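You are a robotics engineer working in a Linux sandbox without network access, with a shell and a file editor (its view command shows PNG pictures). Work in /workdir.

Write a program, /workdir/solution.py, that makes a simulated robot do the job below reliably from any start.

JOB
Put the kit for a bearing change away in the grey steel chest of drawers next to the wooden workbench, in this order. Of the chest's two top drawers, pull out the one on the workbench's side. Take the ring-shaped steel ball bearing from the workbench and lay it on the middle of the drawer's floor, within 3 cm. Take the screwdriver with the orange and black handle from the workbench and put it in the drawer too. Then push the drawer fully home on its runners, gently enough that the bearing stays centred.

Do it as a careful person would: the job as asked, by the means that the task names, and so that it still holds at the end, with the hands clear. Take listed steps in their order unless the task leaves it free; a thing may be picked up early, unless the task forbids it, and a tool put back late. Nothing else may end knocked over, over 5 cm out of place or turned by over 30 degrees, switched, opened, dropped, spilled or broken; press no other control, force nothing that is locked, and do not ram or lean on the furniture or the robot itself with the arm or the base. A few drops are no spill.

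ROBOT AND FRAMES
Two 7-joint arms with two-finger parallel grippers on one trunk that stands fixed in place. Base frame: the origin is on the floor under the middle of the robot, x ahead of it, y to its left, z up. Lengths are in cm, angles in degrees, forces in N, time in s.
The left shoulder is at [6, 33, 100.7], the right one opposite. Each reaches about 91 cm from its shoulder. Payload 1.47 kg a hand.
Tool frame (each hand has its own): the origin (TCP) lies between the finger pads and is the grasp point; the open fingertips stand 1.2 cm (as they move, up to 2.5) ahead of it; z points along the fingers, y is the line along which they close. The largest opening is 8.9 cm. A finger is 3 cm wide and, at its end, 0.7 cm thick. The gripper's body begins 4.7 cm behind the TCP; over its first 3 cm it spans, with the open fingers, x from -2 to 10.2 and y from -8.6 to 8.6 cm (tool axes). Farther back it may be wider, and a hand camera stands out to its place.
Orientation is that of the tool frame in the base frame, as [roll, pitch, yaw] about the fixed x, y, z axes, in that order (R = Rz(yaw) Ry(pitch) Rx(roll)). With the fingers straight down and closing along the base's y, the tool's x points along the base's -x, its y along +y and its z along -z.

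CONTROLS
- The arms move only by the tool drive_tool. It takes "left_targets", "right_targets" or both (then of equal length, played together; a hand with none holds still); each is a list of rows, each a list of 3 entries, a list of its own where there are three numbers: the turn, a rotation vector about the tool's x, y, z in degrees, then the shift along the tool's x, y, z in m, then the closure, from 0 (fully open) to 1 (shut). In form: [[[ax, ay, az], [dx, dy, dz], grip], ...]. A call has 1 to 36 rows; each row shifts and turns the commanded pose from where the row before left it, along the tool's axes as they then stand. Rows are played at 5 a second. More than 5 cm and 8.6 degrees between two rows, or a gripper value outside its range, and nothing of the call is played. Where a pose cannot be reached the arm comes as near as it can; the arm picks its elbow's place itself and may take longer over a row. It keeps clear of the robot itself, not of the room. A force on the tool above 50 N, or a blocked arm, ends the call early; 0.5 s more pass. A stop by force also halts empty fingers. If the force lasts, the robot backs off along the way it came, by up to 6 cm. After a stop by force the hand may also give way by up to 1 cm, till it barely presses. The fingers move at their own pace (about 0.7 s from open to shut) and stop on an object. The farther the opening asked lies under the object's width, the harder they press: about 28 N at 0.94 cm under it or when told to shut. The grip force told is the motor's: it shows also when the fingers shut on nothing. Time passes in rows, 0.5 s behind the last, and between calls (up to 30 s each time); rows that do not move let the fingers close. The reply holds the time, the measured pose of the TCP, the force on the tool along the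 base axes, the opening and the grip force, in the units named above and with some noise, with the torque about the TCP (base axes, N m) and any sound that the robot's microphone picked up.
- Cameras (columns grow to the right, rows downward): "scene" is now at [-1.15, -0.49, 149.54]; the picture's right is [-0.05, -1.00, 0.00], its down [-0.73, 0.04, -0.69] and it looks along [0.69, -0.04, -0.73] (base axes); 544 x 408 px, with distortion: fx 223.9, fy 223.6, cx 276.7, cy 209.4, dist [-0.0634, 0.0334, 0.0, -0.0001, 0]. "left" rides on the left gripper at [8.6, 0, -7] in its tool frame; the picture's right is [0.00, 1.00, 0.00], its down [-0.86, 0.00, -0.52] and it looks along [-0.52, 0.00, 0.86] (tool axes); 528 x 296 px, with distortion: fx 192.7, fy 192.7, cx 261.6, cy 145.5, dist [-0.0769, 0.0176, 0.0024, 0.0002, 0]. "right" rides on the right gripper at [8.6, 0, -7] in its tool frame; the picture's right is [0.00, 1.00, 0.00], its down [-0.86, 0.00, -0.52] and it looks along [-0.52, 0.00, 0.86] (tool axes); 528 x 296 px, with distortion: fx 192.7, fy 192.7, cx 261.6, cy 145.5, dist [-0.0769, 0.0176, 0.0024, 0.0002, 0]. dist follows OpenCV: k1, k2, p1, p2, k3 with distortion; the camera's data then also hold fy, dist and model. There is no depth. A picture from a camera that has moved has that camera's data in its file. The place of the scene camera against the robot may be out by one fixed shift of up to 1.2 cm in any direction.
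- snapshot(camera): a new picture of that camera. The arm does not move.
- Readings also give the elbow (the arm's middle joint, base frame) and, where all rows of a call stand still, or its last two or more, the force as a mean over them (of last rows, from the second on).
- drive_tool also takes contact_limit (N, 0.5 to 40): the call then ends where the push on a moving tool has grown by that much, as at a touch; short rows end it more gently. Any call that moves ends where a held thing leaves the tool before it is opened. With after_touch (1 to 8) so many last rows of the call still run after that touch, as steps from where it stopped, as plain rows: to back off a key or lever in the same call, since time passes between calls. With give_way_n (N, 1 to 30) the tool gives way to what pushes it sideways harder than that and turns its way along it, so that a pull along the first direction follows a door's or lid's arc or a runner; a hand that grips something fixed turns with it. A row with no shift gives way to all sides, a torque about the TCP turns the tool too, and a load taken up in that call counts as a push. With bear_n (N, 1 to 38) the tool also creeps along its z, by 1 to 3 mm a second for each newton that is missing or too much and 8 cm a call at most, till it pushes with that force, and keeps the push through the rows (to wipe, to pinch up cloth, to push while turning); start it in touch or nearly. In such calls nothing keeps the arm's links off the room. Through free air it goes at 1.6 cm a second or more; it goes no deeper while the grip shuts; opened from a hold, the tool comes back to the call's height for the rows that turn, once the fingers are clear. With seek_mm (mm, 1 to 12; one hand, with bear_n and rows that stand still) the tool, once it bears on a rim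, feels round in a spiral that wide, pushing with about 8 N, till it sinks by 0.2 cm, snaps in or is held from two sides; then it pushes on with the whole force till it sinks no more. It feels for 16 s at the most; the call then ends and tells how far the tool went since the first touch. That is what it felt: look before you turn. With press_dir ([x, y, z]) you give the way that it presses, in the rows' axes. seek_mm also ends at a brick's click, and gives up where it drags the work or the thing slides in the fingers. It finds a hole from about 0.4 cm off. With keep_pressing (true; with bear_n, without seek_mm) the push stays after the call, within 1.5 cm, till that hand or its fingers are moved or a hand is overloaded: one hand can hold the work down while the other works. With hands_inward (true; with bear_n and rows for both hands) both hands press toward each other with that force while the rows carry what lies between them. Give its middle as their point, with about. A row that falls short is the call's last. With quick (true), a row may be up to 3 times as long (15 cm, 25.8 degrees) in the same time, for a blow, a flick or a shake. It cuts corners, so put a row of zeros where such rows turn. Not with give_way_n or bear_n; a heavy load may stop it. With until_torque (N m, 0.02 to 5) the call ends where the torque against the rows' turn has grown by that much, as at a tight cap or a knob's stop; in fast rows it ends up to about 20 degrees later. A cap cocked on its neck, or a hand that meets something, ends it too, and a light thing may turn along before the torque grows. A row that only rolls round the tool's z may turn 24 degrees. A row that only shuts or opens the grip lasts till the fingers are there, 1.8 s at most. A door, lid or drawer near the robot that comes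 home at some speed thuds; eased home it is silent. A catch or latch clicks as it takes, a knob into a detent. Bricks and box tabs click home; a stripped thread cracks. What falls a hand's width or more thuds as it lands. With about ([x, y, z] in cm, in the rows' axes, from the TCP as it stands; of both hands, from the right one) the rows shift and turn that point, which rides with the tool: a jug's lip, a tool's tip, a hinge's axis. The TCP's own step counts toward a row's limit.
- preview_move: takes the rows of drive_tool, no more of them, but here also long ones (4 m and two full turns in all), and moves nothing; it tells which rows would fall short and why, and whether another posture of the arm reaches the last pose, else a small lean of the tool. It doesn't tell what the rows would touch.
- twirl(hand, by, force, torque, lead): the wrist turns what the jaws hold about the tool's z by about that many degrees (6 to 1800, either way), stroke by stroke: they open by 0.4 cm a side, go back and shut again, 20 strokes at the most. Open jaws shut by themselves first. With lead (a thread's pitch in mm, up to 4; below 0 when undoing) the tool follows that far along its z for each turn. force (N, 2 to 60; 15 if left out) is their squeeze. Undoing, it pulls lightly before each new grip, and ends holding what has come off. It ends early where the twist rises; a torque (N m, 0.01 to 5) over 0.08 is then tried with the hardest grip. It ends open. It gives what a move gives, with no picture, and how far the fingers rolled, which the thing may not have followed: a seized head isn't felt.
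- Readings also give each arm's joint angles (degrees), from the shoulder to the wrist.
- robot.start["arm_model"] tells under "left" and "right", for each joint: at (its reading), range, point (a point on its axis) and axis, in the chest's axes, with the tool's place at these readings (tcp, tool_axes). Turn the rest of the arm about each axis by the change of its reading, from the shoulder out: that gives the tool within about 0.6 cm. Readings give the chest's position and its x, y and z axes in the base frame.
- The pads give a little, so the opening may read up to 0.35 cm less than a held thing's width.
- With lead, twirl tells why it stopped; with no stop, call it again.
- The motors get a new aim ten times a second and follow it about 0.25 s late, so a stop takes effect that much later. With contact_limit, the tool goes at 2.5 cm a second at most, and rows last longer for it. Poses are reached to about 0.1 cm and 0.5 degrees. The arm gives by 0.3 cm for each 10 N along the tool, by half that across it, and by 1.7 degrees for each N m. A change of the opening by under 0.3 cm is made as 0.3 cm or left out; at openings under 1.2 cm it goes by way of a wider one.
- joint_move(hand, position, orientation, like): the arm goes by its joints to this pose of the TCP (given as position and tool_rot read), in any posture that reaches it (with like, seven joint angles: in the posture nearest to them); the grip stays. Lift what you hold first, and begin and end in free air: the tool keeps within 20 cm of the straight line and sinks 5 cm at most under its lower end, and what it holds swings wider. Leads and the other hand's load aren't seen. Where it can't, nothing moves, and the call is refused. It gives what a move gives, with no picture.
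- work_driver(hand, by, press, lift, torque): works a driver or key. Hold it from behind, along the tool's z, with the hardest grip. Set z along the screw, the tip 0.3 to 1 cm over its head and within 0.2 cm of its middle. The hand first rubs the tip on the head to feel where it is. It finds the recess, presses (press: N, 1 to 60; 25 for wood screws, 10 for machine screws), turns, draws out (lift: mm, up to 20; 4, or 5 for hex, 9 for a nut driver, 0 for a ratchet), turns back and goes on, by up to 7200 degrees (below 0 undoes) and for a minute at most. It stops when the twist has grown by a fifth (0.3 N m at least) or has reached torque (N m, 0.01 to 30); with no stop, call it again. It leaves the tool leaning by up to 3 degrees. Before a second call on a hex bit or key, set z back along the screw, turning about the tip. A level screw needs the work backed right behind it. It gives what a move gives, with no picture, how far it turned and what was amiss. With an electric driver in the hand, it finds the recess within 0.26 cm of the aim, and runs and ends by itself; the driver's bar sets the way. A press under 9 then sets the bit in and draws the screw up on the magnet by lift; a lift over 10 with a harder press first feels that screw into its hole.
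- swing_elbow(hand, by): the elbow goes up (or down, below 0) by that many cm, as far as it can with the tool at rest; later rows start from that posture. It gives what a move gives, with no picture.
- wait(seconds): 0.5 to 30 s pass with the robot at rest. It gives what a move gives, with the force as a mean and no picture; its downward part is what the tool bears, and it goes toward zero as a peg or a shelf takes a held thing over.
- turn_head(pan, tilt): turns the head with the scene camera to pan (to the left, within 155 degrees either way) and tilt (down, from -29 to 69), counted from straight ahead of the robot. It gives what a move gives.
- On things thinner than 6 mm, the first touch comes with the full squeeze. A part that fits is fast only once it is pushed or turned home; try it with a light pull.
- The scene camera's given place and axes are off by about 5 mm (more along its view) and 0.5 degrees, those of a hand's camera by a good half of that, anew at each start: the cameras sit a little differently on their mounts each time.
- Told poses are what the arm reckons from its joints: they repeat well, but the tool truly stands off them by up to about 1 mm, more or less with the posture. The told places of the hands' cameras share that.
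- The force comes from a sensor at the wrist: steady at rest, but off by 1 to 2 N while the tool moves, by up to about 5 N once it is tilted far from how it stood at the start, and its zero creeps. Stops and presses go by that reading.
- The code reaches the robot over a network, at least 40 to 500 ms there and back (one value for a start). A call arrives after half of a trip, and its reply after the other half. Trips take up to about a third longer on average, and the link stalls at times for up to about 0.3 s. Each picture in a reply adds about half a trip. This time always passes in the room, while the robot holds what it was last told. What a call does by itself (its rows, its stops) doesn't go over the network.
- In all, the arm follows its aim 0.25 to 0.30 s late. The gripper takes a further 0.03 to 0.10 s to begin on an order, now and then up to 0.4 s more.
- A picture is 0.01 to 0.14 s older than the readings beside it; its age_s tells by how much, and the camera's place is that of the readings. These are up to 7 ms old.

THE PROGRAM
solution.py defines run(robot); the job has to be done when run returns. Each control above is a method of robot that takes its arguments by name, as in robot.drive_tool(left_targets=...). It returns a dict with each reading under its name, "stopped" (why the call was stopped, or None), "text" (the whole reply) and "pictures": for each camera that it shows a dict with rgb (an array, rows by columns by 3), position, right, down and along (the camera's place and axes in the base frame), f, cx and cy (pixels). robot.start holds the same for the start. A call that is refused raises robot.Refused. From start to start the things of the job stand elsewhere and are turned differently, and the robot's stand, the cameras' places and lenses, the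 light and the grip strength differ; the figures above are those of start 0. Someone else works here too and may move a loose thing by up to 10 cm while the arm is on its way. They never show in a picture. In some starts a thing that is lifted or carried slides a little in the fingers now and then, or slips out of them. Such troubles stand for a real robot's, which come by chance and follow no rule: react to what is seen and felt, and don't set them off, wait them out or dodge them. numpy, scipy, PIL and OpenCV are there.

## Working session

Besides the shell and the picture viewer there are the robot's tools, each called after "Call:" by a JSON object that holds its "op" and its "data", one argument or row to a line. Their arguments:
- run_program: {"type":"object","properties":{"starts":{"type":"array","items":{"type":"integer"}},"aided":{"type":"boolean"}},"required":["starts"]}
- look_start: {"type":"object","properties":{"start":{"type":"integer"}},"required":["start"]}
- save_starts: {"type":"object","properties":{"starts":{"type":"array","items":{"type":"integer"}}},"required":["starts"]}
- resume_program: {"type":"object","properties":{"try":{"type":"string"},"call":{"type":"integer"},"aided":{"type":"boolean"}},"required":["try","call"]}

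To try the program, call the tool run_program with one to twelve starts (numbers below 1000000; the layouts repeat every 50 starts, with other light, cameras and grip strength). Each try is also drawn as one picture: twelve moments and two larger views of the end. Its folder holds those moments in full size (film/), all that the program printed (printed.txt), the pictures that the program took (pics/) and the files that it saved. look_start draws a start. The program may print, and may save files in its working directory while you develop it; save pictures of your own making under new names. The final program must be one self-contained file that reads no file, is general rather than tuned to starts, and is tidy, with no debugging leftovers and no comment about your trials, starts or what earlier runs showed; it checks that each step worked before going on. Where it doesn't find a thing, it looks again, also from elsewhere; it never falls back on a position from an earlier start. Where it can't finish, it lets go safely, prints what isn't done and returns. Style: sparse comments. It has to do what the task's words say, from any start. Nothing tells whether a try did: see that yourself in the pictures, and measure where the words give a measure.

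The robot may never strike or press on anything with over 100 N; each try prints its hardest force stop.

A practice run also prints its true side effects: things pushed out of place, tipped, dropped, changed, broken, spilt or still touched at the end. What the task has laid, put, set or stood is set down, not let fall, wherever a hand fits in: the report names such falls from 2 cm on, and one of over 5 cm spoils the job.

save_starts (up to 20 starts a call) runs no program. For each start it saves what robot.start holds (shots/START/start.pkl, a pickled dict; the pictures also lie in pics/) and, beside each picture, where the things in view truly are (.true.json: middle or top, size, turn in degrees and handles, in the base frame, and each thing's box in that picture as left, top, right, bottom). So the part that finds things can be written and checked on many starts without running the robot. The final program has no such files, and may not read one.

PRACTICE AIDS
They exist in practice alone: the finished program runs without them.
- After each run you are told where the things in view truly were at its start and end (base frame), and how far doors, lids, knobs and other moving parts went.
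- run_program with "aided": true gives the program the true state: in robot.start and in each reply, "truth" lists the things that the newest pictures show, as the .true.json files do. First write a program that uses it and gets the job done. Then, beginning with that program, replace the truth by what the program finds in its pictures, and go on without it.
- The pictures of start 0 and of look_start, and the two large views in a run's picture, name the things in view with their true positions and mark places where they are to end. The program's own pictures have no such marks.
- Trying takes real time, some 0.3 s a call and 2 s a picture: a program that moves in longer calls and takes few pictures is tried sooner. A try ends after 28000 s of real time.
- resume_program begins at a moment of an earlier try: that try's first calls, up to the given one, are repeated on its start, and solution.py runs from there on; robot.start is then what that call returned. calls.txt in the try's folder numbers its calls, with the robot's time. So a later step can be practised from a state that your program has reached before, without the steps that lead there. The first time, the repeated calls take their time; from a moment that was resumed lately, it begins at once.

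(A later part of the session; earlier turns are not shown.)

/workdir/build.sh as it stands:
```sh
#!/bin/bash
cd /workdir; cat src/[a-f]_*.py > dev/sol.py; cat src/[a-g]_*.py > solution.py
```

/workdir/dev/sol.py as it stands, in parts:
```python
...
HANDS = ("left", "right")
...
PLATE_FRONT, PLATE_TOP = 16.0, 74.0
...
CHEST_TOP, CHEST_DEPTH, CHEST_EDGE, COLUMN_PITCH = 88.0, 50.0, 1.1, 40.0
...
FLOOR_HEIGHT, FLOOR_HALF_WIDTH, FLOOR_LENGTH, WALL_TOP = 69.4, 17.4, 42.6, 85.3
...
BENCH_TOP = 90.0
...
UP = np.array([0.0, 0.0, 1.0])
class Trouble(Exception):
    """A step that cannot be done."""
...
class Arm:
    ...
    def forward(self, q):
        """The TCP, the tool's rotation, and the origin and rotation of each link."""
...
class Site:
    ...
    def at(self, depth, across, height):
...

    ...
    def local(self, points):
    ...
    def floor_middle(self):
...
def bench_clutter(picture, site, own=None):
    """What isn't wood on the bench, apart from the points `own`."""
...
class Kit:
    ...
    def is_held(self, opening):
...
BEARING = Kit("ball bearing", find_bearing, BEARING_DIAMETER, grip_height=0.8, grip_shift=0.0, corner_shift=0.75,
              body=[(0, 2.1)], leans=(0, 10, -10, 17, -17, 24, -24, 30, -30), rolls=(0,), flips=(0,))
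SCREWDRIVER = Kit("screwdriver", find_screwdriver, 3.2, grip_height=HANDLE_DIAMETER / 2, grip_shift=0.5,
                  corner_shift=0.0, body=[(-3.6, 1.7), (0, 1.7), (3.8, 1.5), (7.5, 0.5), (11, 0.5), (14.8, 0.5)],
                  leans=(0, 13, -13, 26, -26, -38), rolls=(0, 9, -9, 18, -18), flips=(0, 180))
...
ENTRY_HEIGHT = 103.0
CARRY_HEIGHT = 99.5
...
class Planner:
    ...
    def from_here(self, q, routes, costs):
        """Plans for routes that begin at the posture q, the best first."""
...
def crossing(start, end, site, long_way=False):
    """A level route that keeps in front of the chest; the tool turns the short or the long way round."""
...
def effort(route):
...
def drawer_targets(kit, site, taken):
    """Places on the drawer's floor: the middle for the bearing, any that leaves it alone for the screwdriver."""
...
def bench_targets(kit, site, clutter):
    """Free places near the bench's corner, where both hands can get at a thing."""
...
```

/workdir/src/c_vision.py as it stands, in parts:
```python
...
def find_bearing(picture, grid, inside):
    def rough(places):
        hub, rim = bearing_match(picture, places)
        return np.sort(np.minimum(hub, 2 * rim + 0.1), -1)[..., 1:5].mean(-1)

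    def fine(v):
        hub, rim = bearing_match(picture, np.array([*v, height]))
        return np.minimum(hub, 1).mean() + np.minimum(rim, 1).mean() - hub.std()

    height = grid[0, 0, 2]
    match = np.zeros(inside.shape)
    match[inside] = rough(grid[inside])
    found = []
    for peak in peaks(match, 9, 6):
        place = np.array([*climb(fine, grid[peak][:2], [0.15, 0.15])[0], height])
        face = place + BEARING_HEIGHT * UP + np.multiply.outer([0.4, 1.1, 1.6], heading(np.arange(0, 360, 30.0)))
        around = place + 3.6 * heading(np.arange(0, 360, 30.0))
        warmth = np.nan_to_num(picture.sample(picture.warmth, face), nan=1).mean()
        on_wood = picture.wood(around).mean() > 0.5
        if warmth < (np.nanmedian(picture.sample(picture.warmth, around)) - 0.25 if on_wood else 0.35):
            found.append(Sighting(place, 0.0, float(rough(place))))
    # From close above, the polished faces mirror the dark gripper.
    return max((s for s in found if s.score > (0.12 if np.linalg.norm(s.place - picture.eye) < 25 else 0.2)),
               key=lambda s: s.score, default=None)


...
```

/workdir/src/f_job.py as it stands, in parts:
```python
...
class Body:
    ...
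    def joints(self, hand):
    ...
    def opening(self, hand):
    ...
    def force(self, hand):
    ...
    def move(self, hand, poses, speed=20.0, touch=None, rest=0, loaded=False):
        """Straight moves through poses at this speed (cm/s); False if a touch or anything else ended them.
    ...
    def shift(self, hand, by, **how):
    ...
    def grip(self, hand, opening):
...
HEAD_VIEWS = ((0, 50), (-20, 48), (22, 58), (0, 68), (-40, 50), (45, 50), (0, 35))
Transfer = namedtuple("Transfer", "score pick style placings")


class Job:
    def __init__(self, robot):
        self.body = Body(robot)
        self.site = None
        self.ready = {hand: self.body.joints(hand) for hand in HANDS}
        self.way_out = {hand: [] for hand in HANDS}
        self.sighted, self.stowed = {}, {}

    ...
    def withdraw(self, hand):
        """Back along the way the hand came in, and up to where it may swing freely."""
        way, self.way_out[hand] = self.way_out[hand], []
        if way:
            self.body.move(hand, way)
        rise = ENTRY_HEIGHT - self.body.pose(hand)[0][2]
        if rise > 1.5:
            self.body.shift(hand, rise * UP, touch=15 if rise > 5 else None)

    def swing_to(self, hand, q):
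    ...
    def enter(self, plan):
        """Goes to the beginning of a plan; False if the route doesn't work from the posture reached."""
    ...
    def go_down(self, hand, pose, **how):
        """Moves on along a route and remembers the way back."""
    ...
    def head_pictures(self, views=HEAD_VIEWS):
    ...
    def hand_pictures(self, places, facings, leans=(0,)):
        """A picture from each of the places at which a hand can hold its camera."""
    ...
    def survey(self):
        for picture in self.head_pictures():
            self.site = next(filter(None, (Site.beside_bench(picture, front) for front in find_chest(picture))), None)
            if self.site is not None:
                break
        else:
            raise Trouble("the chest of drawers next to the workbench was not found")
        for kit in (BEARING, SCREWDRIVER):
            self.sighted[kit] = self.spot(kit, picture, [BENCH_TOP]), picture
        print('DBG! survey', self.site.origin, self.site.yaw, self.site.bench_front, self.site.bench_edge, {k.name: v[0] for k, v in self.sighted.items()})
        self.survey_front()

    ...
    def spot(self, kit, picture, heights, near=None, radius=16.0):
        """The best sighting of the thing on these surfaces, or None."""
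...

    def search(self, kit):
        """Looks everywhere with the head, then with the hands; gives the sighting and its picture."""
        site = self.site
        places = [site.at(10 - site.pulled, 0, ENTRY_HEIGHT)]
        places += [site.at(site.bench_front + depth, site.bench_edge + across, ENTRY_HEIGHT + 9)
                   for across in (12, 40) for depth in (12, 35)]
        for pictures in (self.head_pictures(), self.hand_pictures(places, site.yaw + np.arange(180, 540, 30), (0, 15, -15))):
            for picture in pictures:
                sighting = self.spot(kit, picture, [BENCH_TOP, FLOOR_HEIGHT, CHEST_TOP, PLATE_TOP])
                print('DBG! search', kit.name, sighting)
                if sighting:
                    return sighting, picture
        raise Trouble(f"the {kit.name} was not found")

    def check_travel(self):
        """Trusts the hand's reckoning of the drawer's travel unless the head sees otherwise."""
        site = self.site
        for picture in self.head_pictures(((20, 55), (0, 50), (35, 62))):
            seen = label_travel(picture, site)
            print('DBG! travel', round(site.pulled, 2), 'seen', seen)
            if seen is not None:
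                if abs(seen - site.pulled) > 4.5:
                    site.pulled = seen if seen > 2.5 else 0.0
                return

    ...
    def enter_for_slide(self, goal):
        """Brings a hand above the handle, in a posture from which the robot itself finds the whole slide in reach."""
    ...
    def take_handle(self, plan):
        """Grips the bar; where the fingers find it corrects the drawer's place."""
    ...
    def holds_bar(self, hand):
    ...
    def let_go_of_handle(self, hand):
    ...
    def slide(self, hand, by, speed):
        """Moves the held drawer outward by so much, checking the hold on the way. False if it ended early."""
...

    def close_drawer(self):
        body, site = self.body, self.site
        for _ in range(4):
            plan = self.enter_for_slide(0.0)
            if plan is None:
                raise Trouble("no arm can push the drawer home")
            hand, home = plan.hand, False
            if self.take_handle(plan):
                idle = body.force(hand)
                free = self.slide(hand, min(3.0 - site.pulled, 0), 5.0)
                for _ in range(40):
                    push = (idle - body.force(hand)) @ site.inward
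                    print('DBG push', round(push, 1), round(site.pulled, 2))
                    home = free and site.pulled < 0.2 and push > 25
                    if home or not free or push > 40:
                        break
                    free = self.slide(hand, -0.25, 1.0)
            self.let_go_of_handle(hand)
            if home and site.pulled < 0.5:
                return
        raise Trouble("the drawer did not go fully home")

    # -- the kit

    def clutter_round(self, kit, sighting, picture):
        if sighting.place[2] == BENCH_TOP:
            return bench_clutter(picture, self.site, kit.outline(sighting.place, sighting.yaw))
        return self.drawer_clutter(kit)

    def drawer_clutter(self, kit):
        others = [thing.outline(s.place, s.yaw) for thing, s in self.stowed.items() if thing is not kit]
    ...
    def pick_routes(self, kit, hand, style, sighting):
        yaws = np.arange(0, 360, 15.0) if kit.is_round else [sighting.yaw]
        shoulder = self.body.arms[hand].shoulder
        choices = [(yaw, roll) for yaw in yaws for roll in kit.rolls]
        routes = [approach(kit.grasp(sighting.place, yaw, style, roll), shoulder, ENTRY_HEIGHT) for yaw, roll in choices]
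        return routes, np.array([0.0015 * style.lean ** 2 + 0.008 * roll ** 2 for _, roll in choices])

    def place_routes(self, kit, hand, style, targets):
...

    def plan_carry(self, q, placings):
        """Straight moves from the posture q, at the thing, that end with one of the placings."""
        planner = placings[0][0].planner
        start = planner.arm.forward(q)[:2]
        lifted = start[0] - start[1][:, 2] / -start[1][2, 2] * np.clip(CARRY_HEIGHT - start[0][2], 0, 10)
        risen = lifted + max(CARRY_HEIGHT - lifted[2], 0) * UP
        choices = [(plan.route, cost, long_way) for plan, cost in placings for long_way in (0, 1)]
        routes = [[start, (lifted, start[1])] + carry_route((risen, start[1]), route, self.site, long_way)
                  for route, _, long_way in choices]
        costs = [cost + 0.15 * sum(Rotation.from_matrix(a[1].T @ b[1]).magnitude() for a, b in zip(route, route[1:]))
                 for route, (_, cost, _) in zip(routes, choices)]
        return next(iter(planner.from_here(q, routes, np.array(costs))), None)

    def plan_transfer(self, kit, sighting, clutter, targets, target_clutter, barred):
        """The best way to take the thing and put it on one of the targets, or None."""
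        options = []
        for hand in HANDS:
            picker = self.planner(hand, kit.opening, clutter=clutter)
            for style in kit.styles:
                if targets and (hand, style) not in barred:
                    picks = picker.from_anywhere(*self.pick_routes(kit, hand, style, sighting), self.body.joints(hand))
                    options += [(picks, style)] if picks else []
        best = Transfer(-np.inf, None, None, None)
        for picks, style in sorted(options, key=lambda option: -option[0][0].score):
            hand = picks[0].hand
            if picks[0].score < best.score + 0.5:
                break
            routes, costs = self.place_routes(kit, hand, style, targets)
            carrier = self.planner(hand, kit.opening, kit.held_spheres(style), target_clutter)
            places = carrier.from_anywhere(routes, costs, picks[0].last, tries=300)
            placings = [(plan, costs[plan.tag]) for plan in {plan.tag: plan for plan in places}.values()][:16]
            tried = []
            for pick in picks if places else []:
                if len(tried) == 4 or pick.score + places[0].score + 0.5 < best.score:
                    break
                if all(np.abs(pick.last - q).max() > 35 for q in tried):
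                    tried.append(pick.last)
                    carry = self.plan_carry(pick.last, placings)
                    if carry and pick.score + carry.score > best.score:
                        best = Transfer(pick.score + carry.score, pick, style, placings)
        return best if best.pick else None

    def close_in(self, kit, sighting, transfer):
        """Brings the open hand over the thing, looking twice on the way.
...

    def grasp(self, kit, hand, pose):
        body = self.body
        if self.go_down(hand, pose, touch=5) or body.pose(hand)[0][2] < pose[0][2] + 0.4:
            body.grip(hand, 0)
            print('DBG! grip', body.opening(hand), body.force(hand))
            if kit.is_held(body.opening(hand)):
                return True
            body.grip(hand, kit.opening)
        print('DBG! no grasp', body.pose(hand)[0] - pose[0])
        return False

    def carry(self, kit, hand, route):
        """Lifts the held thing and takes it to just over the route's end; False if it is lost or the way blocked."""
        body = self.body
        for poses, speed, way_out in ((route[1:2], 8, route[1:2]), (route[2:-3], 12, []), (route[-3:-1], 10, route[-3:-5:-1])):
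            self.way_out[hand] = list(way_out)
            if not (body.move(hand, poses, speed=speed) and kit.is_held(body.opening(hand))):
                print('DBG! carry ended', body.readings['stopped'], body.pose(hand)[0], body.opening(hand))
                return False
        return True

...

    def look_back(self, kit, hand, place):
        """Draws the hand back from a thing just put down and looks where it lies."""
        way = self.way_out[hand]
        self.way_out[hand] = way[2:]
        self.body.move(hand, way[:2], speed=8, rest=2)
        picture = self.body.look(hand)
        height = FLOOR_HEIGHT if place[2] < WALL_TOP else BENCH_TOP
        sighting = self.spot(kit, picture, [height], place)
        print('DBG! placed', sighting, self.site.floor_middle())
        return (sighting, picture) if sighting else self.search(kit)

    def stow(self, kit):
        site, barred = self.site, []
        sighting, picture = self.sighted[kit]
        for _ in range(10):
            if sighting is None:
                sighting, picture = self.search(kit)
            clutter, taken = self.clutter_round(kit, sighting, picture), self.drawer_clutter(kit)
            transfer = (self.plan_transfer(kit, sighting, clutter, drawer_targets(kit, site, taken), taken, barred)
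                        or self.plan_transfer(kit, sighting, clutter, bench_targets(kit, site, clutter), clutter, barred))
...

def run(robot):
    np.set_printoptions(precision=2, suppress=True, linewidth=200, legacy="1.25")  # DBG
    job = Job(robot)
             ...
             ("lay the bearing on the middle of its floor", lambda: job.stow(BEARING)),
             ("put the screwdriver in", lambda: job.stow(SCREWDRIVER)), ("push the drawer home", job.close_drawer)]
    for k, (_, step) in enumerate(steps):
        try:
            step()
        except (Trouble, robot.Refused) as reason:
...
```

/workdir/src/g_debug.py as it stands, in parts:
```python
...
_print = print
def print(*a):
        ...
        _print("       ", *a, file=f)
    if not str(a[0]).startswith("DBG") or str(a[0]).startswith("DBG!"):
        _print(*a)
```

View /workdir/dev/low.png

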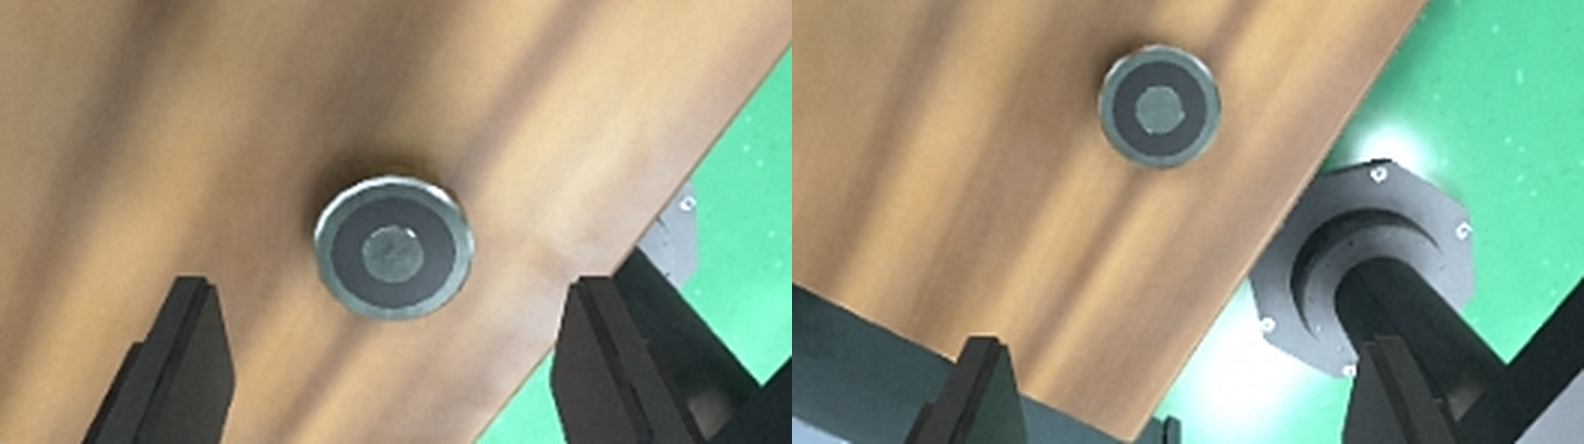

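```bash
cd /workdir && python3 - <<'E'
def sub(path, old, new):
    s=open(path).read()
    assert s.count(old)==1,(path,old[:60],s.count(old))
    open(path,'w').write(s.replace(old,new))
def between(path, a, b, new):
    s=open(path).read()
    i=s.index(a); j=s.index(b,i)
    open(path,'w').write(s[:i]+new+s[j:])
F='src/f_job.py'
sub('src/c_vision.py','(0.12 if','(0.08 if')
sub(F,'''Transfer = namedtuple("Transfer", "score pick style placings")
''','''Transfer = namedtuple("Transfer", "score pick style placings")
Carry = namedtuple("Carry", "score lift across descent way_out")
''')
between(F,'    def search(self, kit):','    def check_travel','''    def drawer_pictures(self):
        site = self.site
        places = [site.at(depth - site.pulled, across, ENTRY_HEIGHT) for depth, across in ((10, 0), (15, 6))]
        return self.hand_pictures(places, site.yaw + np.arange(180, 540, 30), (0, 15, -15))

    def search(self, kit):
        """Looks everywhere with the head and the hands; gives the sighting and its picture."""
        site = self.site
        over_bench = [site.at(site.bench_front + depth, site.bench_edge + across, ENTRY_HEIGHT + 9)
                      for across in (12, 40) for depth in (12, 35)]
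        for picture in chain(self.head_pictures(HEAD_VIEWS[:2]), self.drawer_pictures(), self.head_pictures(HEAD_VIEWS[2:]),
                             self.hand_pictures(over_bench, site.yaw + np.arange(180, 540, 30), (0, 15, -15))):
            sighting = self.spot(kit, picture, [BENCH_TOP, FLOOR_HEIGHT, CHEST_TOP, PLATE_TOP])
            print('DBG! search', kit.name, sighting)
            if sighting:
                return sighting, picture
        raise Trouble(f"the {kit.name} was not found")

''')
between(F,'    def close_drawer(self):','    # -- the kit','''    def push_home(self, hand):
        """Eases the held drawer in till it stands firm at its stop."""
        body, site = self.body, self.site
        idle = body.force(hand)
        free = self.slide(hand, min(3.0 - site.pulled, 0), 5.0) and self.slide(hand, -site.pulled - 0.5, 0.8)
        for _ in range(12):
            push = (idle - body.force(hand)) @ site.inward
            print('DBG push', round(push, 1), round(site.pulled, 2))
            if not free or push > 38:
                break
            if push > 18 and site.pulled < 0.3:
                return True
            free = self.slide(hand, -0.5, 0.8)
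        return False

    def close_drawer(self):
        for _ in range(4):
            plan = self.enter_for_slide(0.0)
            if plan is None:
                raise Trouble("no arm can push the drawer home")
            home = self.take_handle(plan) and self.push_home(plan.hand)
            self.let_go_of_handle(plan.hand)
            if home and self.site.pulled < 0.5:
                return
        raise Trouble("the drawer did not go fully home")

''')
sub(F,'''        return routes, np.array([0.0015 * style.lean ** 2 + 0.008 * roll ** 2 for _, roll in choices])
''','''        mirrored = kit.is_round and style.lean < 0  # the camera would look straight down on the polished faces
        return routes, np.array([0.0015 * style.lean ** 2 + 0.008 * roll ** 2 + mirrored for _, roll in choices])
''')
between(F,'    def plan_carry(self','    def plan_transfer','''    def plan_carry(self, q, placings):
        """The best way from the posture q, at the thing, to one of the placings; None if there is none."""
        planner = placings[0][0].planner
        p, r = planner.arm.forward(q)[:2]
        back = r[:, 2] / r[2, 2]
        low, high = p + 3.5 * back, p + np.clip(CARRY_HEIGHT - p[2], 0, 10) * back
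        top = high + max(CARRY_HEIGHT - high[2], 0) * UP
        routes, costs = [], []
        for plan, cost in placings:
            entry, look, check, end = plan.route
            ways = [[(high, r), *crossing((top, r), entry, self.site, long_way), look] for long_way in (False, True)]
            if max(p[2], end[0][2]) < WALL_TOP:
                ways.append([(low, r), *crossing((low, r), check, self.site), check])
            routes += [[(p, r), *way, check, end, look, entry] for way in ways]
            costs += [cost + effort(way) for way in ways]
        plans = planner.from_here(q, routes, np.array(costs))
        if not plans:
            return None
        route = plans[0].route
        return Carry(plans[0].score, route[1], route[2:-5], route[-5:-2], route[-2:])

''')
between(F,'    def carry(self, kit','    def look_back','''    def carry(self, kit, hand, plan):
        """Lifts the held thing and takes it to just over its place; False if it is lost or the way is blocked."""
        body = self.body
        in_drawer = plan.across[-1][0][2] < WALL_TOP
        for poses, speed, way_out in (([plan.lift], 8, self.way_out[hand]),
                                      (plan.across, 12, plan.way_out if in_drawer else []),
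                                      (plan.descent[:-1], 10, plan.way_out)):
            self.way_out[hand] = way_out
            if not (body.move(hand, poses, speed=speed) and kit.is_held(body.opening(hand))):
                print('DBG! carry ended', body.readings['stopped'], body.pose(hand)[0], body.opening(hand))
                return False
        return True

    def put_down(self, kit, hand, pose):
        """Lowers the held thing until it rests, and lets go; False if it is lost or doesn't get there."""
        body = self.body
        p, r = pose
        self.go_down(hand, (p + 1.2 * UP, r), touch=8)
        for limit in (4, 12):
            if not kit.is_held(body.opening(hand)):
                return False
            body.move(hand, [(p - 1.0 * UP, r)], speed=1.5, touch=limit)
            if body.pose(hand)[0][2] < p[2] + 0.8:
                break
        print('DBG! set', body.pose(hand)[0] - p, body.opening(hand), body.force(hand))
        if body.pose(hand)[0][2] > p[2] + 1.8 or not kit.is_held(body.opening(hand)):
            return False
        body.grip(hand, kit.opening)
        return True

    def put_back(self, kit, pick):
        """Returns a thing that is still in the hand to where it was taken from."""
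        print('DBG! put back')
        self.swing_to(pick.hand, pick.first)
        for pose in pick.route[1:-1]:
            self.go_down(pick.hand, pose, speed=10)
        if not self.put_down(kit, pick.hand, pick.route[-1]) and kit.is_held(self.body.opening(pick.hand)):
            raise Trouble(f"the {kit.name} cannot be put down")

''')
between(F,'    def stow(self, kit):','def run(robot)','''    def choose_transfer(self, kit, sighting, picture, barred):
        """Into the drawer if one hand can do it, else to a handier place on the bench."""
        site = self.site
        clutter, taken = self.clutter_round(kit, sighting, picture), self.drawer_clutter(kit)
        transfer = self.plan_transfer(kit, sighting, clutter, drawer_targets(kit, site, taken), taken, barred)
        if transfer is None:
            on_bench = clutter if sighting.place[2] == BENCH_TOP else bench_clutter(self.overview, site)
            transfer = self.plan_transfer(kit, sighting, clutter, bench_targets(kit, site, on_bench), on_bench, barred)
        return transfer

    def move_thing(self, kit, transfer, pose):
        """Takes the thing that lies under the hand and sets it down; gives where, or None if that failed."""
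        hand = transfer.pick.hand
        if not self.reach(hand, pose):
            return None
        plan = self.plan_carry(self.body.joints(hand), transfer.placings)
        print('DBG! carry', plan and round(plan.score, 1), plan and self.site.local(plan.descent[-1][0]) + [self.site.pulled, 0, 0])
        if plan is None or not self.grasp(kit, hand):
            return None
        if self.carry(kit, hand, plan) and self.put_down(kit, hand, plan.descent[-1]):
            return plan.descent[-1][0]
        if kit.is_held(self.body.opening(hand)):
            self.put_back(kit, transfer.pick)
        return None

    def stow(self, kit):
        """Puts the thing in its place; one that slipped is taken up again, wherever it fell."""
        sighting, picture = self.sighted.pop(kit, (None, None))
        failed, failed_at = [], np.zeros(3)
        for _ in range(20):
            if sighting is None:
                sighting, picture = self.search(kit)
            if np.linalg.norm(sighting.place - failed_at) > 4:
                failed, failed_at = [], sighting.place
            transfer = self.choose_transfer(kit, sighting, picture, [way for way in failed if failed.count(way) > 1])
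            if transfer is None:
                if not self.is_stowed(kit, sighting):
                    raise Trouble(f"the {kit.name} lies out of reach")
                print(f"The {kit.name} slipped into the drawer and cannot be taken up again.")
                break
            hand = transfer.pick.hand
            failed.append((hand, transfer.style))
            print('DBG! plan', kit.name, hand, transfer.style, round(transfer.pick.score, 1), round(transfer.score, 1))
            if not self.enter(transfer.pick):
                print('DBG! barred')
                continue
            pose, (sighting, picture) = self.close_in(kit, sighting, transfer)
            if pose is None:
                continue
            place = self.move_thing(kit, transfer, pose)
            sighting, picture = (None, None) if place is None else self.look_back(kit, hand, place)
            if sighting and self.is_stowed(kit, sighting):
                break
        else:
            raise Trouble(f"the {kit.name} could not be put in its place")
        self.stowed[kit] = sighting

    def is_stowed(self, kit, sighting, tolerance=1.7):
        if sighting.place[2] != FLOOR_HEIGHT:
            return False
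        return kit is not BEARING or np.linalg.norm(sighting.place - self.site.floor_middle()) < tolerance

    def check_kit(self):
        """Looks into the drawer once more, and puts right what no longer lies in its place."""
        for _ in range(3):
            missing = list(self.stowed)
            for picture in chain(self.drawer_pictures(), self.head_pictures(HEAD_VIEWS[:3])):
                sightings = {kit: self.spot(kit, picture, [FLOOR_HEIGHT]) for kit in missing}
                print('DBG! check', list(sightings.values()), self.site.floor_middle())
                missing = [kit for kit, seen in sightings.items() if not (seen and self.is_stowed(kit, seen, 2.2))]
                if not missing:
                    return
            self.stow(missing[0])
        raise Trouble("the kit does not stay in its place")

    def let_go(self):
        """Sets down what a hand still holds, and draws the hands clear."""
        body = self.body
        for hand in HANDS:
            if body.closure[hand] == 1 and body.opening(hand) > 0.5:
                if not self.holds_bar(hand):
                    body.shift(hand, (FLOOR_HEIGHT - body.pose(hand)[0][2]) * UP, touch=6)
                body.grip(hand, body.opening(hand) + 2)
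            self.withdraw(hand)


''')
between(F,'    def grasp(self, kit, hand, pose):','    def carry(self','''    def reach(self, hand, pose):
        ok = self.go_down(hand, pose, touch=5) or self.body.pose(hand)[0][2] < pose[0][2] + 0.3
        if not ok: print('DBG! no reach', self.body.pose(hand)[0] - pose[0])
        return ok

    def grasp(self, kit, hand):
        self.body.grip(hand, 0)
        print('DBG! grip', self.body.opening(hand), self.body.force(hand))
        if kit.is_held(self.body.opening(hand)):
            return True
        self.body.grip(hand, kit.opening)
        return False

''')
sub(F,'''             ("put the screwdriver in", lambda: job.stow(SCREWDRIVER)), ("push the drawer home", job.close_drawer)]''',
'''             ("put the screwdriver in", lambda: job.stow(SCREWDRIVER)),
             ("see that both lie in place", job.check_kit), ("push the drawer home", job.close_drawer)]''')
sub(F,'''        self.site = None
        self.ready''','''        self.site = self.overview = None
        self.ready''')
sub(F,'''        for kit in (BEARING, SCREWDRIVER):
            self.sighted''','''        self.overview = picture
        for kit in (BEARING, SCREWDRIVER):
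            self.sighted''')
sub(F,'''        way, self.way_out[hand] = self.way_out[hand], []
        if way:
''','''        height = self.body.pose(hand)[0][2]
        way, self.way_out[hand] = [pose for pose in self.way_out[hand] if pose[0][2] > height], []
        if way:
''')
E
./build.sh; cat dev/t_plan.py
```

```text
from sol import *; from geo import start,pickle
from t_chest import true_pose,T
import time,sys
np.set_printoptions(precision=0,suppress=True,linewidth=200)
class R:
    Refused=Exception
    def __init__(s,n): s.start=start(n)
def setup(s):
    j=Job(R(s)); j.site=site=Site(true_pose(s),-1); site.bench_front=-23.5; site.bench_edge=30.3
    for h in HANDS: j.body.readings[h+'_joint angles']=PARKED
    return j,site
def plan_all(s,db=(0,0),dw=(0,0),dy=0):
    j,site=setup(s); t=time.time(); goal=site.room_to_pull()
    while (p:=j.plan_slide(goal,[])) is None and goal>15: goal-=1
    out=f'{s:2d} pull {goal:.1f} '+(f'{p.hand[0]} {p.tag} {p.score:.1f}' if p else 'NONE'); site.pulled=goal
    p=j.plan_slide(0,[]); out+=' close '+(f'{p.hand[0]} {p.score:.1f}' if p else 'NONE')
    for kit,pl,yaw in((BEARING,np.add(T[s]['ball bearing']['centre'][:2],db),0),(SCREWDRIVER,np.add(T[s]['cross screwdriver']['handles'][0][:2],dw),T[s]['cross screwdriver']['yaw']+dy)):
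        sg=Sighting(np.array([*pl,90.]),yaw,1); taken=j.drawer_clutter(kit)
        tr=j.plan_transfer(kit,sg,None,drawer_targets(kit,site,taken),taken,[])
        if tr is None:
            cl=Clutter([],93); tr=j.plan_transfer(kit,sg,None,bench_targets(kit,site,cl),cl,[]); out+=' RELAY'
        if tr is None: out+=f' | NONE {pl}'
        else:
            pick,style=tr.pick,tr.style; r=pick.route[-1][1]; carry=j.plan_carry(pick.last,tr.placings)
            out+=f' | {pick.hand[0]} {tuple(style)} roll {np.degrees(np.arcsin(-r[2,1])):.0f} pick {pick.score:.1f} carry {carry.score:.1f}'
            if kit is SCREWDRIVER: out+=f' at {site.local(carry.route[-1][0])[:2]+[goal,0]} {wrap(azimuth(carry.route[-1][1][:,0])-style.flip-site.yaw):.0f}'
        j.stowed[BEARING]=Sighting(site.floor_middle(),0,1)
    print(out,f'{time.time()-t:.0f}s',flush=True)
if __name__=='__main__':
    for s in map(int,sys.argv[1:]): plan_all(s)
```

```bash
cd /workdir/dev && sed -i "s/carry.route\[-1\]/carry.descent[-1]/g" t_plan.py && sed -i "s/            if kit is SCREWDRIVER: out+=/            if kit is BEARING: out+=f' d {site.local(carry.descent[-1][0])[0]+goal:.1f}'\n            if kit is SCREWDRIVER: out+=/" t_plan.py && export OMP_NUM_THREADS=1 OPENBLAS_NUM_THREADS=1 && nproc && seq 0 49 | xargs -P $(nproc) -n 4 python3 t_plan.py | sort -n
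```

```text
1
 0 pull 27.0 r (33, 20, -1) -3.2 close r -3.2 | r (17, 0) roll -0 pick -0.7 carry -0.6 d 23.4 | r (13, 0) roll -0 pick -0.7 carry -2.0 at [20.  7.] 150 5s
 1 pull 31.2 r (33, 30, 1) -3.6 close r -3.6 | l (0, 0) roll -0 pick -0.3 carry -0.5 d 23.2 | r (0, 0) roll -0 pick -0.5 carry -1.5 at [14.  8.] 0 6s
 2 pull 31.2 r (33, 10, 1) -2.4 close r -2.4 | r (0, 0) roll -0 pick -0.3 carry -0.5 d 23.2 | r (0, 0) roll -0 pick -0.6 carry -1.3 at [14.  8.] 0 7s
 3 pull 27.0 r (33, 30, -1) -4.3 close r -4.3 | r (17, 0) roll -0 pick -0.7 carry -0.8 d 23.4 | r (0, 0) roll -0 pick -0.3 carry -1.7 at [20.  8.] -180 7s
 4 pull 27.0 r (33, 20, -1) -3.2 close r -3.2 | r (17, 0) roll -0 pick -0.7 carry -0.5 d 23.4 | r (0, 0) roll -0 pick -0.5 carry -1.5 at [10.  8.] 0 6s
 5 pull 27.0 r (33, 20, -1) -3.2 close r -3.2 | r (17, 0) roll -0 pick -0.8 carry -0.6 d 23.4 | r (0, 0) roll -0 pick -0.8 carry -1.6 at [10.  8.] 0 11s
 6 pull 27.0 r (33, 30, -1) -4.3 close r -4.3 | l (17, 0) roll -0 pick -0.7 carry -0.6 d 23.4 | r (0, 0) roll -0 pick -0.8 carry -1.8 at [10.  8.] 0 8s
 7 pull 31.2 r (33, 30, 1) -3.6 close r -3.6 | r (0, 0) roll -0 pick -0.4 carry -0.6 d 23.2 | r (13, 0) roll -9 pick -1.4 carry -1.9 at [10.  8.] 0 4s
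 8 pull 27.0 r (33, 20, -1) -3.2 close r -3.2 | r (17, 0) roll -0 pick -0.7 carry -0.5 d 23.4 | l (0, 0) roll -0 pick -0.6 carry -1.6 at [10.  8.] 0 11s
 9 pull 31.2 r (33, 30, 1) -3.6 close r -3.6 | r (0, 0) roll -0 pick -0.3 carry -0.6 d 23.2 | r (0, 0) roll -0 pick -0.4 carry -1.7 at [20.  8.] -180 7s
10 pull 29.2 r (33, 30, 1) -5.1 close r -5.1 | l (10, 0) roll -0 pick -0.6 carry -0.6 d 23.4 | r (0, 0) roll -0 pick -0.4 carry -1.6 at [10.  8.] 0 6s
11 pull 31.2 r (33, 30, 1) -3.6 close r -3.6 | r (0, 0) roll -0 pick -0.3 carry -0.7 d 23.2 | r (0, 0) roll -0 pick -0.3 carry -1.6 at [14.  8.] 0 7s
12 pull 22.0 l (40, 0, 1) -0.5 close l -0.5 | r (24, 0) roll -0 pick -1.2 carry -2.1 d 22.3 | r (26, 0) roll -0 pick -1.6 carry -2.0 at [16. 10.] 120 5s
13 pull 27.0 r (33, 20, -1) -3.2 close r -3.2 | r (17, 0) roll -0 pick -0.7 carry -0.6 d 23.4 | r (0, 0) roll -0 pick -0.8 carry -1.5 at [10.  8.] 0 13s
14 pull 31.2 r (33, 30, 1) -3.6 close r -3.6 | r (0, 0) roll -0 pick -0.3 carry -0.5 d 23.2 | r (0, 0) roll -0 pick -0.3 carry -1.5 at [20.  8.] -180 6s
15 pull 29.2 r (33, 30, 1) -5.1 close r -5.1 | r (17, 0) roll -0 pick -0.8 carry -0.7 d 23.4 | r (0, 0) roll -0 pick -0.5 carry -1.4 at [20.  8.] -180 4s
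16 pull 27.0 r (33, 20, -1) -3.2 close r -3.2 | r (17, 0) roll -0 pick -0.8 carry -0.6 d 23.4 | r (0, 0) roll -0 pick -0.3 carry -1.7 at [10.  8.] 0 8s
17 pull 27.0 r (33, 30, -1) -4.3 close r -4.3 | l (17, 0) roll -0 pick -0.8 carry -0.6 d 23.4 | r (0, 0) roll -0 pick -0.6 carry -1.4 at [10.  8.] 0 13s
18 pull 31.2 r (33, 30, 1) -3.6 close r -3.6 | r (0, 0) roll -0 pick -0.4 carry -0.6 d 23.2 | r (0, 0) roll -0 pick -0.4 carry -1.5 at [20.  8.] -180 6s
19 pull 31.2 r (33, 10, 1) -2.4 close r -2.4 | r (0, 0) roll -0 pick -0.3 carry -0.5 d 23.2 | r (0, 0) roll -0 pick -0.3 carry -1.6 at [20.  8.] -180 7s
20 pull 31.2 r (33, 10, 1) -2.4 close r -2.4 | r (0, 0) roll -0 pick -0.3 carry -0.7 d 23.2 | r (0, 0) roll -0 pick -0.4 carry -1.8 at [20.  8.] -180 8s
21 pull 31.2 r (33, 30, 1) -3.6 close r -3.6 | r (0, 0) roll -0 pick -0.3 carry -0.7 d 23.2 | r (0, 0) roll -0 pick -0.3 carry -1.5 at [14.  8.] 0 7s
22 pull 31.2 l (40, 30, -1) -1.4 close l -1.4 | l (10, 0) roll -0 pick -0.6 carry -0.7 d 23.4 | r (0, 0) roll -0 pick -0.5 carry -1.9 at [14.  8.] 0 4s
23 pull 27.0 r (33, 20, -1) -3.2 close r -3.2 | r (17, 0) roll -0 pick -0.8 carry -0.6 d 23.4 | r (0, 0) roll -0 pick -0.3 carry -1.8 at [10.  8.] 0 16s
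24 pull 27.0 r (33, 30, -1) -4.3 close r -4.3 | l (17, 0) roll -0 pick -0.8 carry -0.6 d 23.4 | r (0, 0) roll -0 pick -0.3 carry -1.7 at [10.  8.] 0 9s
25 pull 31.2 r (33, 10, 1) -2.4 close r -2.4 | r (0, 0) roll -0 pick -0.3 carry -0.6 d 23.2 | r (13, 0) roll -0 pick -0.7 carry -1.9 at [10.  8.] 0 6s
26 pull 31.2 r (33, 30, 1) -3.6 close r -3.6 | r (0, 0) roll -0 pick -0.3 carry -0.6 d 23.2 | r (-13, 180) roll -0 pick -0.7 carry -2.1 at [20.  8.] -180 4s
27 pull 31.2 l (40, -30, 1) -2.2 close l -2.2 | l (0, 0) roll -0 pick -0.4 carry -0.6 d 23.2 | r (0, 0) roll -0 pick -0.3 carry -3.6 at [13. 10.] 90 3s
28 pull 27.0 r (33, 20, -1) -3.2 close r -3.2 | r (17, 0) roll -0 pick -0.7 carry -0.5 d 23.4 | r (0, 0) roll -0 pick -0.3 carry -1.7 at [10.  8.] 0 7s
29 pull 31.2 r (33, 30, 1) -3.6 close r -3.6 | r (0, 0) roll -0 pick -0.4 carry -0.6 d 23.2 | r (0, 0) roll -0 pick -0.3 carry -1.6 at [14.  8.] 0 6s
30 pull 27.0 r (33, 30, -1) -4.3 close r -4.3 | l (17, 0) roll -0 pick -0.8 carry -0.6 d 23.4 | r (0, 0) roll -0 pick -0.5 carry -1.4 at [10.  8.] 0 8s
31 pull 27.0 r (33, 30, -1) -4.3 close r -4.3 | l (17, 0) roll -0 pick -0.8 carry -0.6 d 23.4 | r (0, 0) roll -0 pick -0.3 carry -1.7 at [20.  8.] -180 10s
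32 pull 27.0 r (33, 20, -1) -3.2 close r -3.2 | r (17, 0) roll -0 pick -0.8 carry -0.6 d 23.4 | r (0, 0) roll -0 pick -0.2 carry -1.9 at [10.  8.] 0 8s
33 pull 27.0 r (33, 20, 1) -2.6 close r -2.6 | r (17, 0) roll -0 pick -0.7 carry -0.6 d 23.4 | r (0, 0) roll -0 pick -0.6 carry -1.4 at [10.  8.] 0 7s
34 pull 27.0 r (33, 20, 1) -2.6 close r -2.6 | r (17, 0) roll -0 pick -0.6 carry -0.6 d 23.4 | r (0, 0) roll -0 pick -0.5 carry -1.4 at [10.  8.] 0 5s
35 pull 27.0 r (33, 20, -1) -3.2 close r -3.2 | r (17, 0) roll -0 pick -0.7 carry -0.5 d 23.4 | r (0, 0) roll -0 pick -0.3 carry -1.8 at [20.  8.] -180 7s
36 pull 29.2 r (33, 30, 1) -5.1 close r -5.1 | l (10, 0) roll -0 pick -0.5 carry -0.7 d 23.4 | l (0, 0) roll -0 pick -0.5 carry -1.3 at [10.  8.] 0 10s
37 pull 31.2 r (33, 10, 1) -2.4 close r -2.4 | r (0, 0) roll -0 pick -0.3 carry -0.6 d 23.2 | r (0, 0) roll -0 pick -0.3 carry -1.5 at [20.  8.] -180 7s
38 pull 31.2 r (33, 30, 1) -3.6 close r -3.6 | r (0, 0) roll -0 pick -0.3 carry -0.5 d 23.2 | r (0, 0) roll -0 pick -0.4 carry -1.3 at [20.  8.] -180 4s
39 pull 31.2 r (33, 30, 1) -3.6 close r -3.6 | r (0, 0) roll -0 pick -0.3 carry -0.6 d 23.2 | l (0, 0) roll -0 pick -0.4 carry -1.5 at [14.  8.] 0 11s
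40 pull 22.0 l (40, 0, 1) -0.5 close l -0.5 | r (24, 0) roll -0 pick -1.3 carry -2.1 d 22.3 | r (0, 0) roll -0 pick -0.5 carry -2.5 at [13. 10.] 120 8s
41 pull 27.0 r (33, 20, 1) -2.6 close r -2.6 | r (17, 0) roll -0 pick -0.7 carry -0.6 d 23.4 | r (0, 0) roll -0 pick -0.4 carry -1.5 at [10.  8.] 0 6s
42 pull 27.0 r (33, 20, -1) -3.2 close r -3.2 | r (17, 0) roll -0 pick -0.7 carry -0.7 d 23.4 | r (0, 0) roll -0 pick -0.3 carry -1.6 at [10.  8.] 0 8s
43 pull 27.0 r (33, 30, -1) -4.3 close r -4.3 | r (17, 0) roll -0 pick -0.8 carry -0.8 d 23.4 | r (0, 0) roll -0 pick -0.4 carry -1.6 at [10.  8.] 0 6s
44 pull 31.2 r (33, 20, 1) -2.4 close r -2.4 | l (0, 0) roll -0 pick -0.4 carry -0.6 d 23.2 | r (0, 0) roll -0 pick -0.3 carry -1.6 at [14.  8.] 0 6s
45 pull 22.0 l (40, 0, 1) -0.5 close l -0.5 | r (24, 0) roll -0 pick -1.3 carry -2.1 d 22.3 | r (-26, 0) roll -18 pick -4.2 carry -3.0 at [13. -0.] -56 4s
46 pull 31.2 r (33, 20, 1) -2.4 close r -2.4 | r (10, 0) roll -0 pick -0.5 carry -0.8 d 23.4 | r (0, 0) roll -0 pick -0.3 carry -1.5 at [20.  8.] -180 6s
47 pull 31.2 r (33, 20, 1) -2.4 close r -2.4 | r (10, 0) roll -0 pick -0.5 carry -0.7 d 23.4 | r (0, 0) roll -0 pick -0.5 carry -1.5 at [20.  8.] -180 5s
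48 pull 31.2 r (33, 30, 1) -3.6 close r -3.6 | r (0, 0) roll -0 pick -0.4 carry -0.8 d 23.2 | r (-13, 180) roll -0 pick -0.6 carry -2.0 at [20.  8.] -180 9s
49 pull 31.2 r (33, 20, 1) -2.4 close r -2.4 | l (0, 0) roll -0 pick -0.4 carry -0.5 d 23.2 | r (-13, 180) roll -0 pick -0.6 carry -1.9 at [14.  8.] 0 8s
```

```bash
cd /workdir && python3 - <<'E'
s=open('src/g_debug.py').read()
s=s.replace('''or str(a[0]).startswith("DBG!"):''','''or str(a[0]).startswith(("DBG! carry ended", "DBG! barred", "DBG! refused", "DBG! put back", "DBG! no reach", "DBG! handle short")):''')
s=s.replace('''        _print(*a)''','''        _print(*[str(x).replace("the commanded pose is now the measured one", "") for x in a])''')
open('src/g_debug.py','w').write(s)
E
./build.sh; python3 -c "import ast;ast.parse(open('solution.py').read())"
```

```text
(no output)
```

Call:
{"op": "run_program", "data": {
  "starts": [12,45,3,10,27,7],
  "aided": true
}}

```text
start 12: the program ran to its end; ended at 183 s after 100 calls; force stops 0; side effects: none; picture: runs/016_start12/film.png
truly, at the start (base frame, cm): spares chest pull wheel drawer middle [56.5, 35.3, 75.2], slid to 0.0 (shut 0.0, open 33.7); ball bearing middle [66.5, -22.6, 90.6], turned 132.0 degrees; cross screwdriver middle [75.2, -5.4, 91.5], turned 169.0 degrees; pull wheel middle [51.6, 46.0, 91.4], turned -45.0 degrees; pull wheel middle [45.3, 52.3, 91.4], turned -45.0 degrees; sample tote middle [48.1, 55.2, 92.0], turned -45.0 degrees; pull wheel middle [38.9, 58.7, 91.4], turned -45.0 degrees
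truly, at the end (base frame, cm): spares chest pull wheel drawer middle [56.5, 35.3, 75.2], slid to -0.0 (shut 0.0, open 33.7); ball bearing middle [61.4, 41.8, 70.0], turned 177.0 degrees; cross screwdriver middle [59.4, 31.4, 70.9], turned 164.0 degrees; pull wheel middle [38.9, 58.7, 91.4], turned -45.0 degrees; pull wheel middle [45.3, 52.3, 91.4], turned -45.0 degrees; pull wheel middle [47.4, 61.5, 91.4], turned -45.0 degrees; sample tote middle [48.1, 55.2, 92.0], turned -45.0 degrees
truly, parts that move: spares chest pull wheel drawer slides from 0 (shut) to 337 (open) mm: 0 at the start, 0 to 206 on the way, -0 at the end; spares chest relay drawer slides from 0 (shut) to 337 (open) mm: 0 at the start, 0 to 0 on the way, 0 at the end; spares chest seal jaw drawer slides from 0 (shut) to 337 (open) mm: 0 at the start, 0 to 0 on the way, 0 at the end; spares chest coding foil reel drawer slides from 0 (shut) to 337 (open) mm: 0 at the start, 0 to 0 on the way, 0 at the end; spares chest cartridge heater drawer slides from 0 (shut) to 337 (open) mm: 0 at the start, 0 to 0 on the way, 0 at the end
Done: the bearing and the screwdriver are in the drawer, and it is shut.

start 45: the program ran to its end; ended at 174 s after 104 calls; force stops 0; side effects: none; picture: runs/016_start45/film.png
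truly, at the start (base frame, cm): spares chest pull wheel drawer middle [56.5, 35.3, 75.2], slid to 0.0 (shut 0.0, open 33.7); ball bearing middle [67.0, -21.9, 90.6], turned 28.0 degrees; cross screwdriver middle [83.4, 3.3, 91.5], turned 74.0 degrees; pull wheel middle [51.6, 46.0, 91.4], turned -45.0 degrees; pull wheel middle [45.2, 52.3, 91.4], turned -45.0 degrees; pull wheel middle [38.9, 58.7, 91.4], turned -45.0 degrees; sample tote middle [48.1, 55.2, 92.0], turned -45.0 degrees
truly, at the end (base frame, cm): spares chest pull wheel drawer middle [56.5, 35.3, 75.2], slid to -0.0 (shut 0.0, open 33.7); ball bearing middle [62.5, 41.7, 70.0], turned 86.0 degrees; cross screwdriver middle [60.6, 32.9, 70.9], turned -14.0 degrees; pull wheel middle [38.9, 58.7, 91.4], turned -45.0 degrees; pull wheel middle [45.2, 52.3, 91.4], turned -45.0 degrees; pull wheel middle [47.4, 61.5, 91.4], turned -45.0 degrees; sample tote middle [48.1, 55.2, 92.0], turned -45.0 degrees
truly, parts that move: spares chest pull wheel drawer slides from 0 (shut) to 337 (open) mm: 0 at the start, 0 to 218.1 on the way, -0 at the end; spares chest relay drawer slides from 0 (shut) to 337 (open) mm: 0 at the start, 0 to 0 on the way, 0 at the end; spares chest coding foil reel drawer slides from 0 (shut) to 337 (open) mm: 0 at the start, 0 to 0 on the way, 0 at the end; spares chest seal jaw drawer slides from 0 (shut) to 337 (open) mm: 0 at the start, 0 to 0 on the way, 0 at the end; spares chest cartridge heater drawer slides from 0 (shut) to 337 (open) mm: 0 at the start, 0 to 0 on the way, 0 at the end
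Done: the bearing and the screwdriver are in the drawer, and it is shut.

start 3: the program ran to its end; ended at 218 s after 124 calls; force stops 0; side effects: none; picture: runs/016_start3/film.png
truly, at the start (base frame, cm): spares chest pull wheel drawer middle [64.9, 30.0, 75.2], slid to 0.0 (shut 0.0, open 33.7); ball bearing middle [31.1, -20.2, 90.6], turned 113.0 degrees; cross screwdriver middle [54.4, -19.9, 91.5], turned 134.0 degrees; adjustable spanner middle [50.0, -35.4, 90.8], turned -5.0 degrees
truly, at the end (base frame, cm): spares chest pull wheel drawer middle [64.9, 30.0, 75.2], slid to -0.0 (shut 0.0, open 33.7); ball bearing middle [73.1, 29.9, 70.0], turned 160.0 degrees; cross screwdriver middle [64.1, 22.4, 70.9], turned 1.0 degrees; hex key middle [50.0, -60.0, 90.2], turned -70.0 degrees
truly, parts that move: spares chest pull wheel drawer slides from 0 (shut) to 337 (open) mm: 0 at the start, 0 to 262.9 on the way, -0 at the end; spares chest relay drawer slides from 0 (shut) to 337 (open) mm: 0 at the start, 0 to 0 on the way, 0 at the end; spares chest coding foil reel drawer slides from 0 (shut) to 337 (open) mm: 0 at the start, 0 to 0 on the way, 0 at the end; spares chest seal jaw drawer slides from 0 (shut) to 337 (open) mm: 0 at the start, 0 to 0 on the way, 0 at the end
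DBG! carry ended stopped in row 5 (right hand): the held thing left the tool;  [ 57.99 -23.22  99.56] 0.0
Done: the bearing and the screwdriver are in the drawer, and it is shut.

start 10: the program ran to its end; ended at 183 s after 96 calls; force stops 0; side effects: none; picture: runs/016_start10/film.png
truly, at the start (base frame, cm): spares chest pull wheel drawer middle [69.9, 30.0, 75.2], slid to 0.0 (shut 0.0, open 33.7); ball bearing middle [57.7, -3.7, 90.6], turned -153.0 degrees; cross screwdriver middle [69.6, -23.2, 91.5], turned 36.0 degrees
truly, at the end (base frame, cm): spares chest pull wheel drawer middle [40.4, 30.0, 75.2], slid to 29.47 (shut 0.0, open 33.7); ball bearing middle [48.6, 30.0, 70.0], turned -153.0 degrees; spares chest pull wheel drawer tray top [48.5, 30.0, 69.4], turned -90.0 degrees; cross screwdriver middle [40.7, 22.2, 70.9], turned 1.0 degrees
truly, parts that move: spares chest pull wheel drawer slides from 0 (shut) to 337 (open) mm: 0 at the start, 0 to 294.9 on the way, 294.7 at the end; spares chest relay drawer slides from 0 (shut) to 337 (open) mm: 0 at the start, 0 to 0 on the way, 0 at the end; spares chest coding foil reel drawer slides from 0 (shut) to 337 (open) mm: 0 at the start, 0 to 0 on the way, 0 at the end
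DBG! barred right (33, 30, 1) -5.04718573939706
Stopped: no arm can push the drawer home. Not done: push the drawer home.

start 27: the program ran to its end; ended at 197 s after 112 calls; force stops 0; side effects: none; picture: runs/016_start27/film.png
truly, at the start (base frame, cm): spares chest pull wheel drawer middle [84.9, 35.0, 75.2], slid to 0.0 (shut 0.0, open 33.7); ball bearing middle [65.4, 2.4, 90.6], turned 83.0 degrees; cross screwdriver middle [55.8, -35.1, 91.5], turned 78.0 degrees
truly, at the end (base frame, cm): spares chest pull wheel drawer middle [84.9, 35.0, 75.2], slid to -0.0 (shut 0.0, open 33.7); ball bearing middle [93.0, 35.3, 70.0], turned 82.0 degrees; cross screwdriver middle [83.4, 30.0, 70.9], turned 86.0 degrees
truly, parts that move: spares chest pull wheel drawer slides from 0 (shut) to 337 (open) mm: 0 at the start, 0 to 310.9 on the way, -0 at the end; spares chest relay drawer slides from 0 (shut) to 337 (open) mm: 0 at the start, 0 to 0 on the way, 0 at the end; spares chest seal jaw drawer slides from 0 (shut) to 337 (open) mm: 0 at the start, 0 to 0 on the way, 0 at the end; spares chest coding foil reel drawer slides from 0 (shut) to 337 (open) mm: 0 at the start, 0 to 0 on the way, 0 at the end
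Done: the bearing and the screwdriver are in the drawer, and it is shut.

start 7: the program ran to its end; ended at 192 s after 111 calls; force stops 0; side effects: none; picture: runs/016_start7/film.png
truly, at the start (base frame, cm): spares chest pull wheel drawer middle [69.9, 25.0, 75.2], slid to 0.0 (shut 0.0, open 33.7); ball bearing middle [62.3, -7.3, 90.6], turned 1.0 degrees; cross screwdriver middle [75.5, -22.4, 91.5], turned 137.0 degrees
truly, at the end (base frame, cm): spares chest pull wheel drawer middle [69.9, 25.0, 75.2], slid to -0.0 (shut 0.0, open 33.7); ball bearing middle [78.2, 25.4, 70.0], turned 1.0 degrees; cross screwdriver middle [69.2, 17.5, 70.9], turned -2.0 degrees
truly, parts that move: spares chest pull wheel drawer slides from 0 (shut) to 337 (open) mm: 0 at the start, 0 to 311.5 on the way, -0 at the end; spares chest relay drawer slides from 0 (shut) to 337 (open) mm: 0 at the start, 0 to 0 on the way, 0 at the end; spares chest coding foil reel drawer slides from 0 (shut) to 337 (open) mm: 0 at the start, 0 to 0 on the way, 0 at the end
Done: the bearing and the screwdriver are in the drawer, and it is shut.
```

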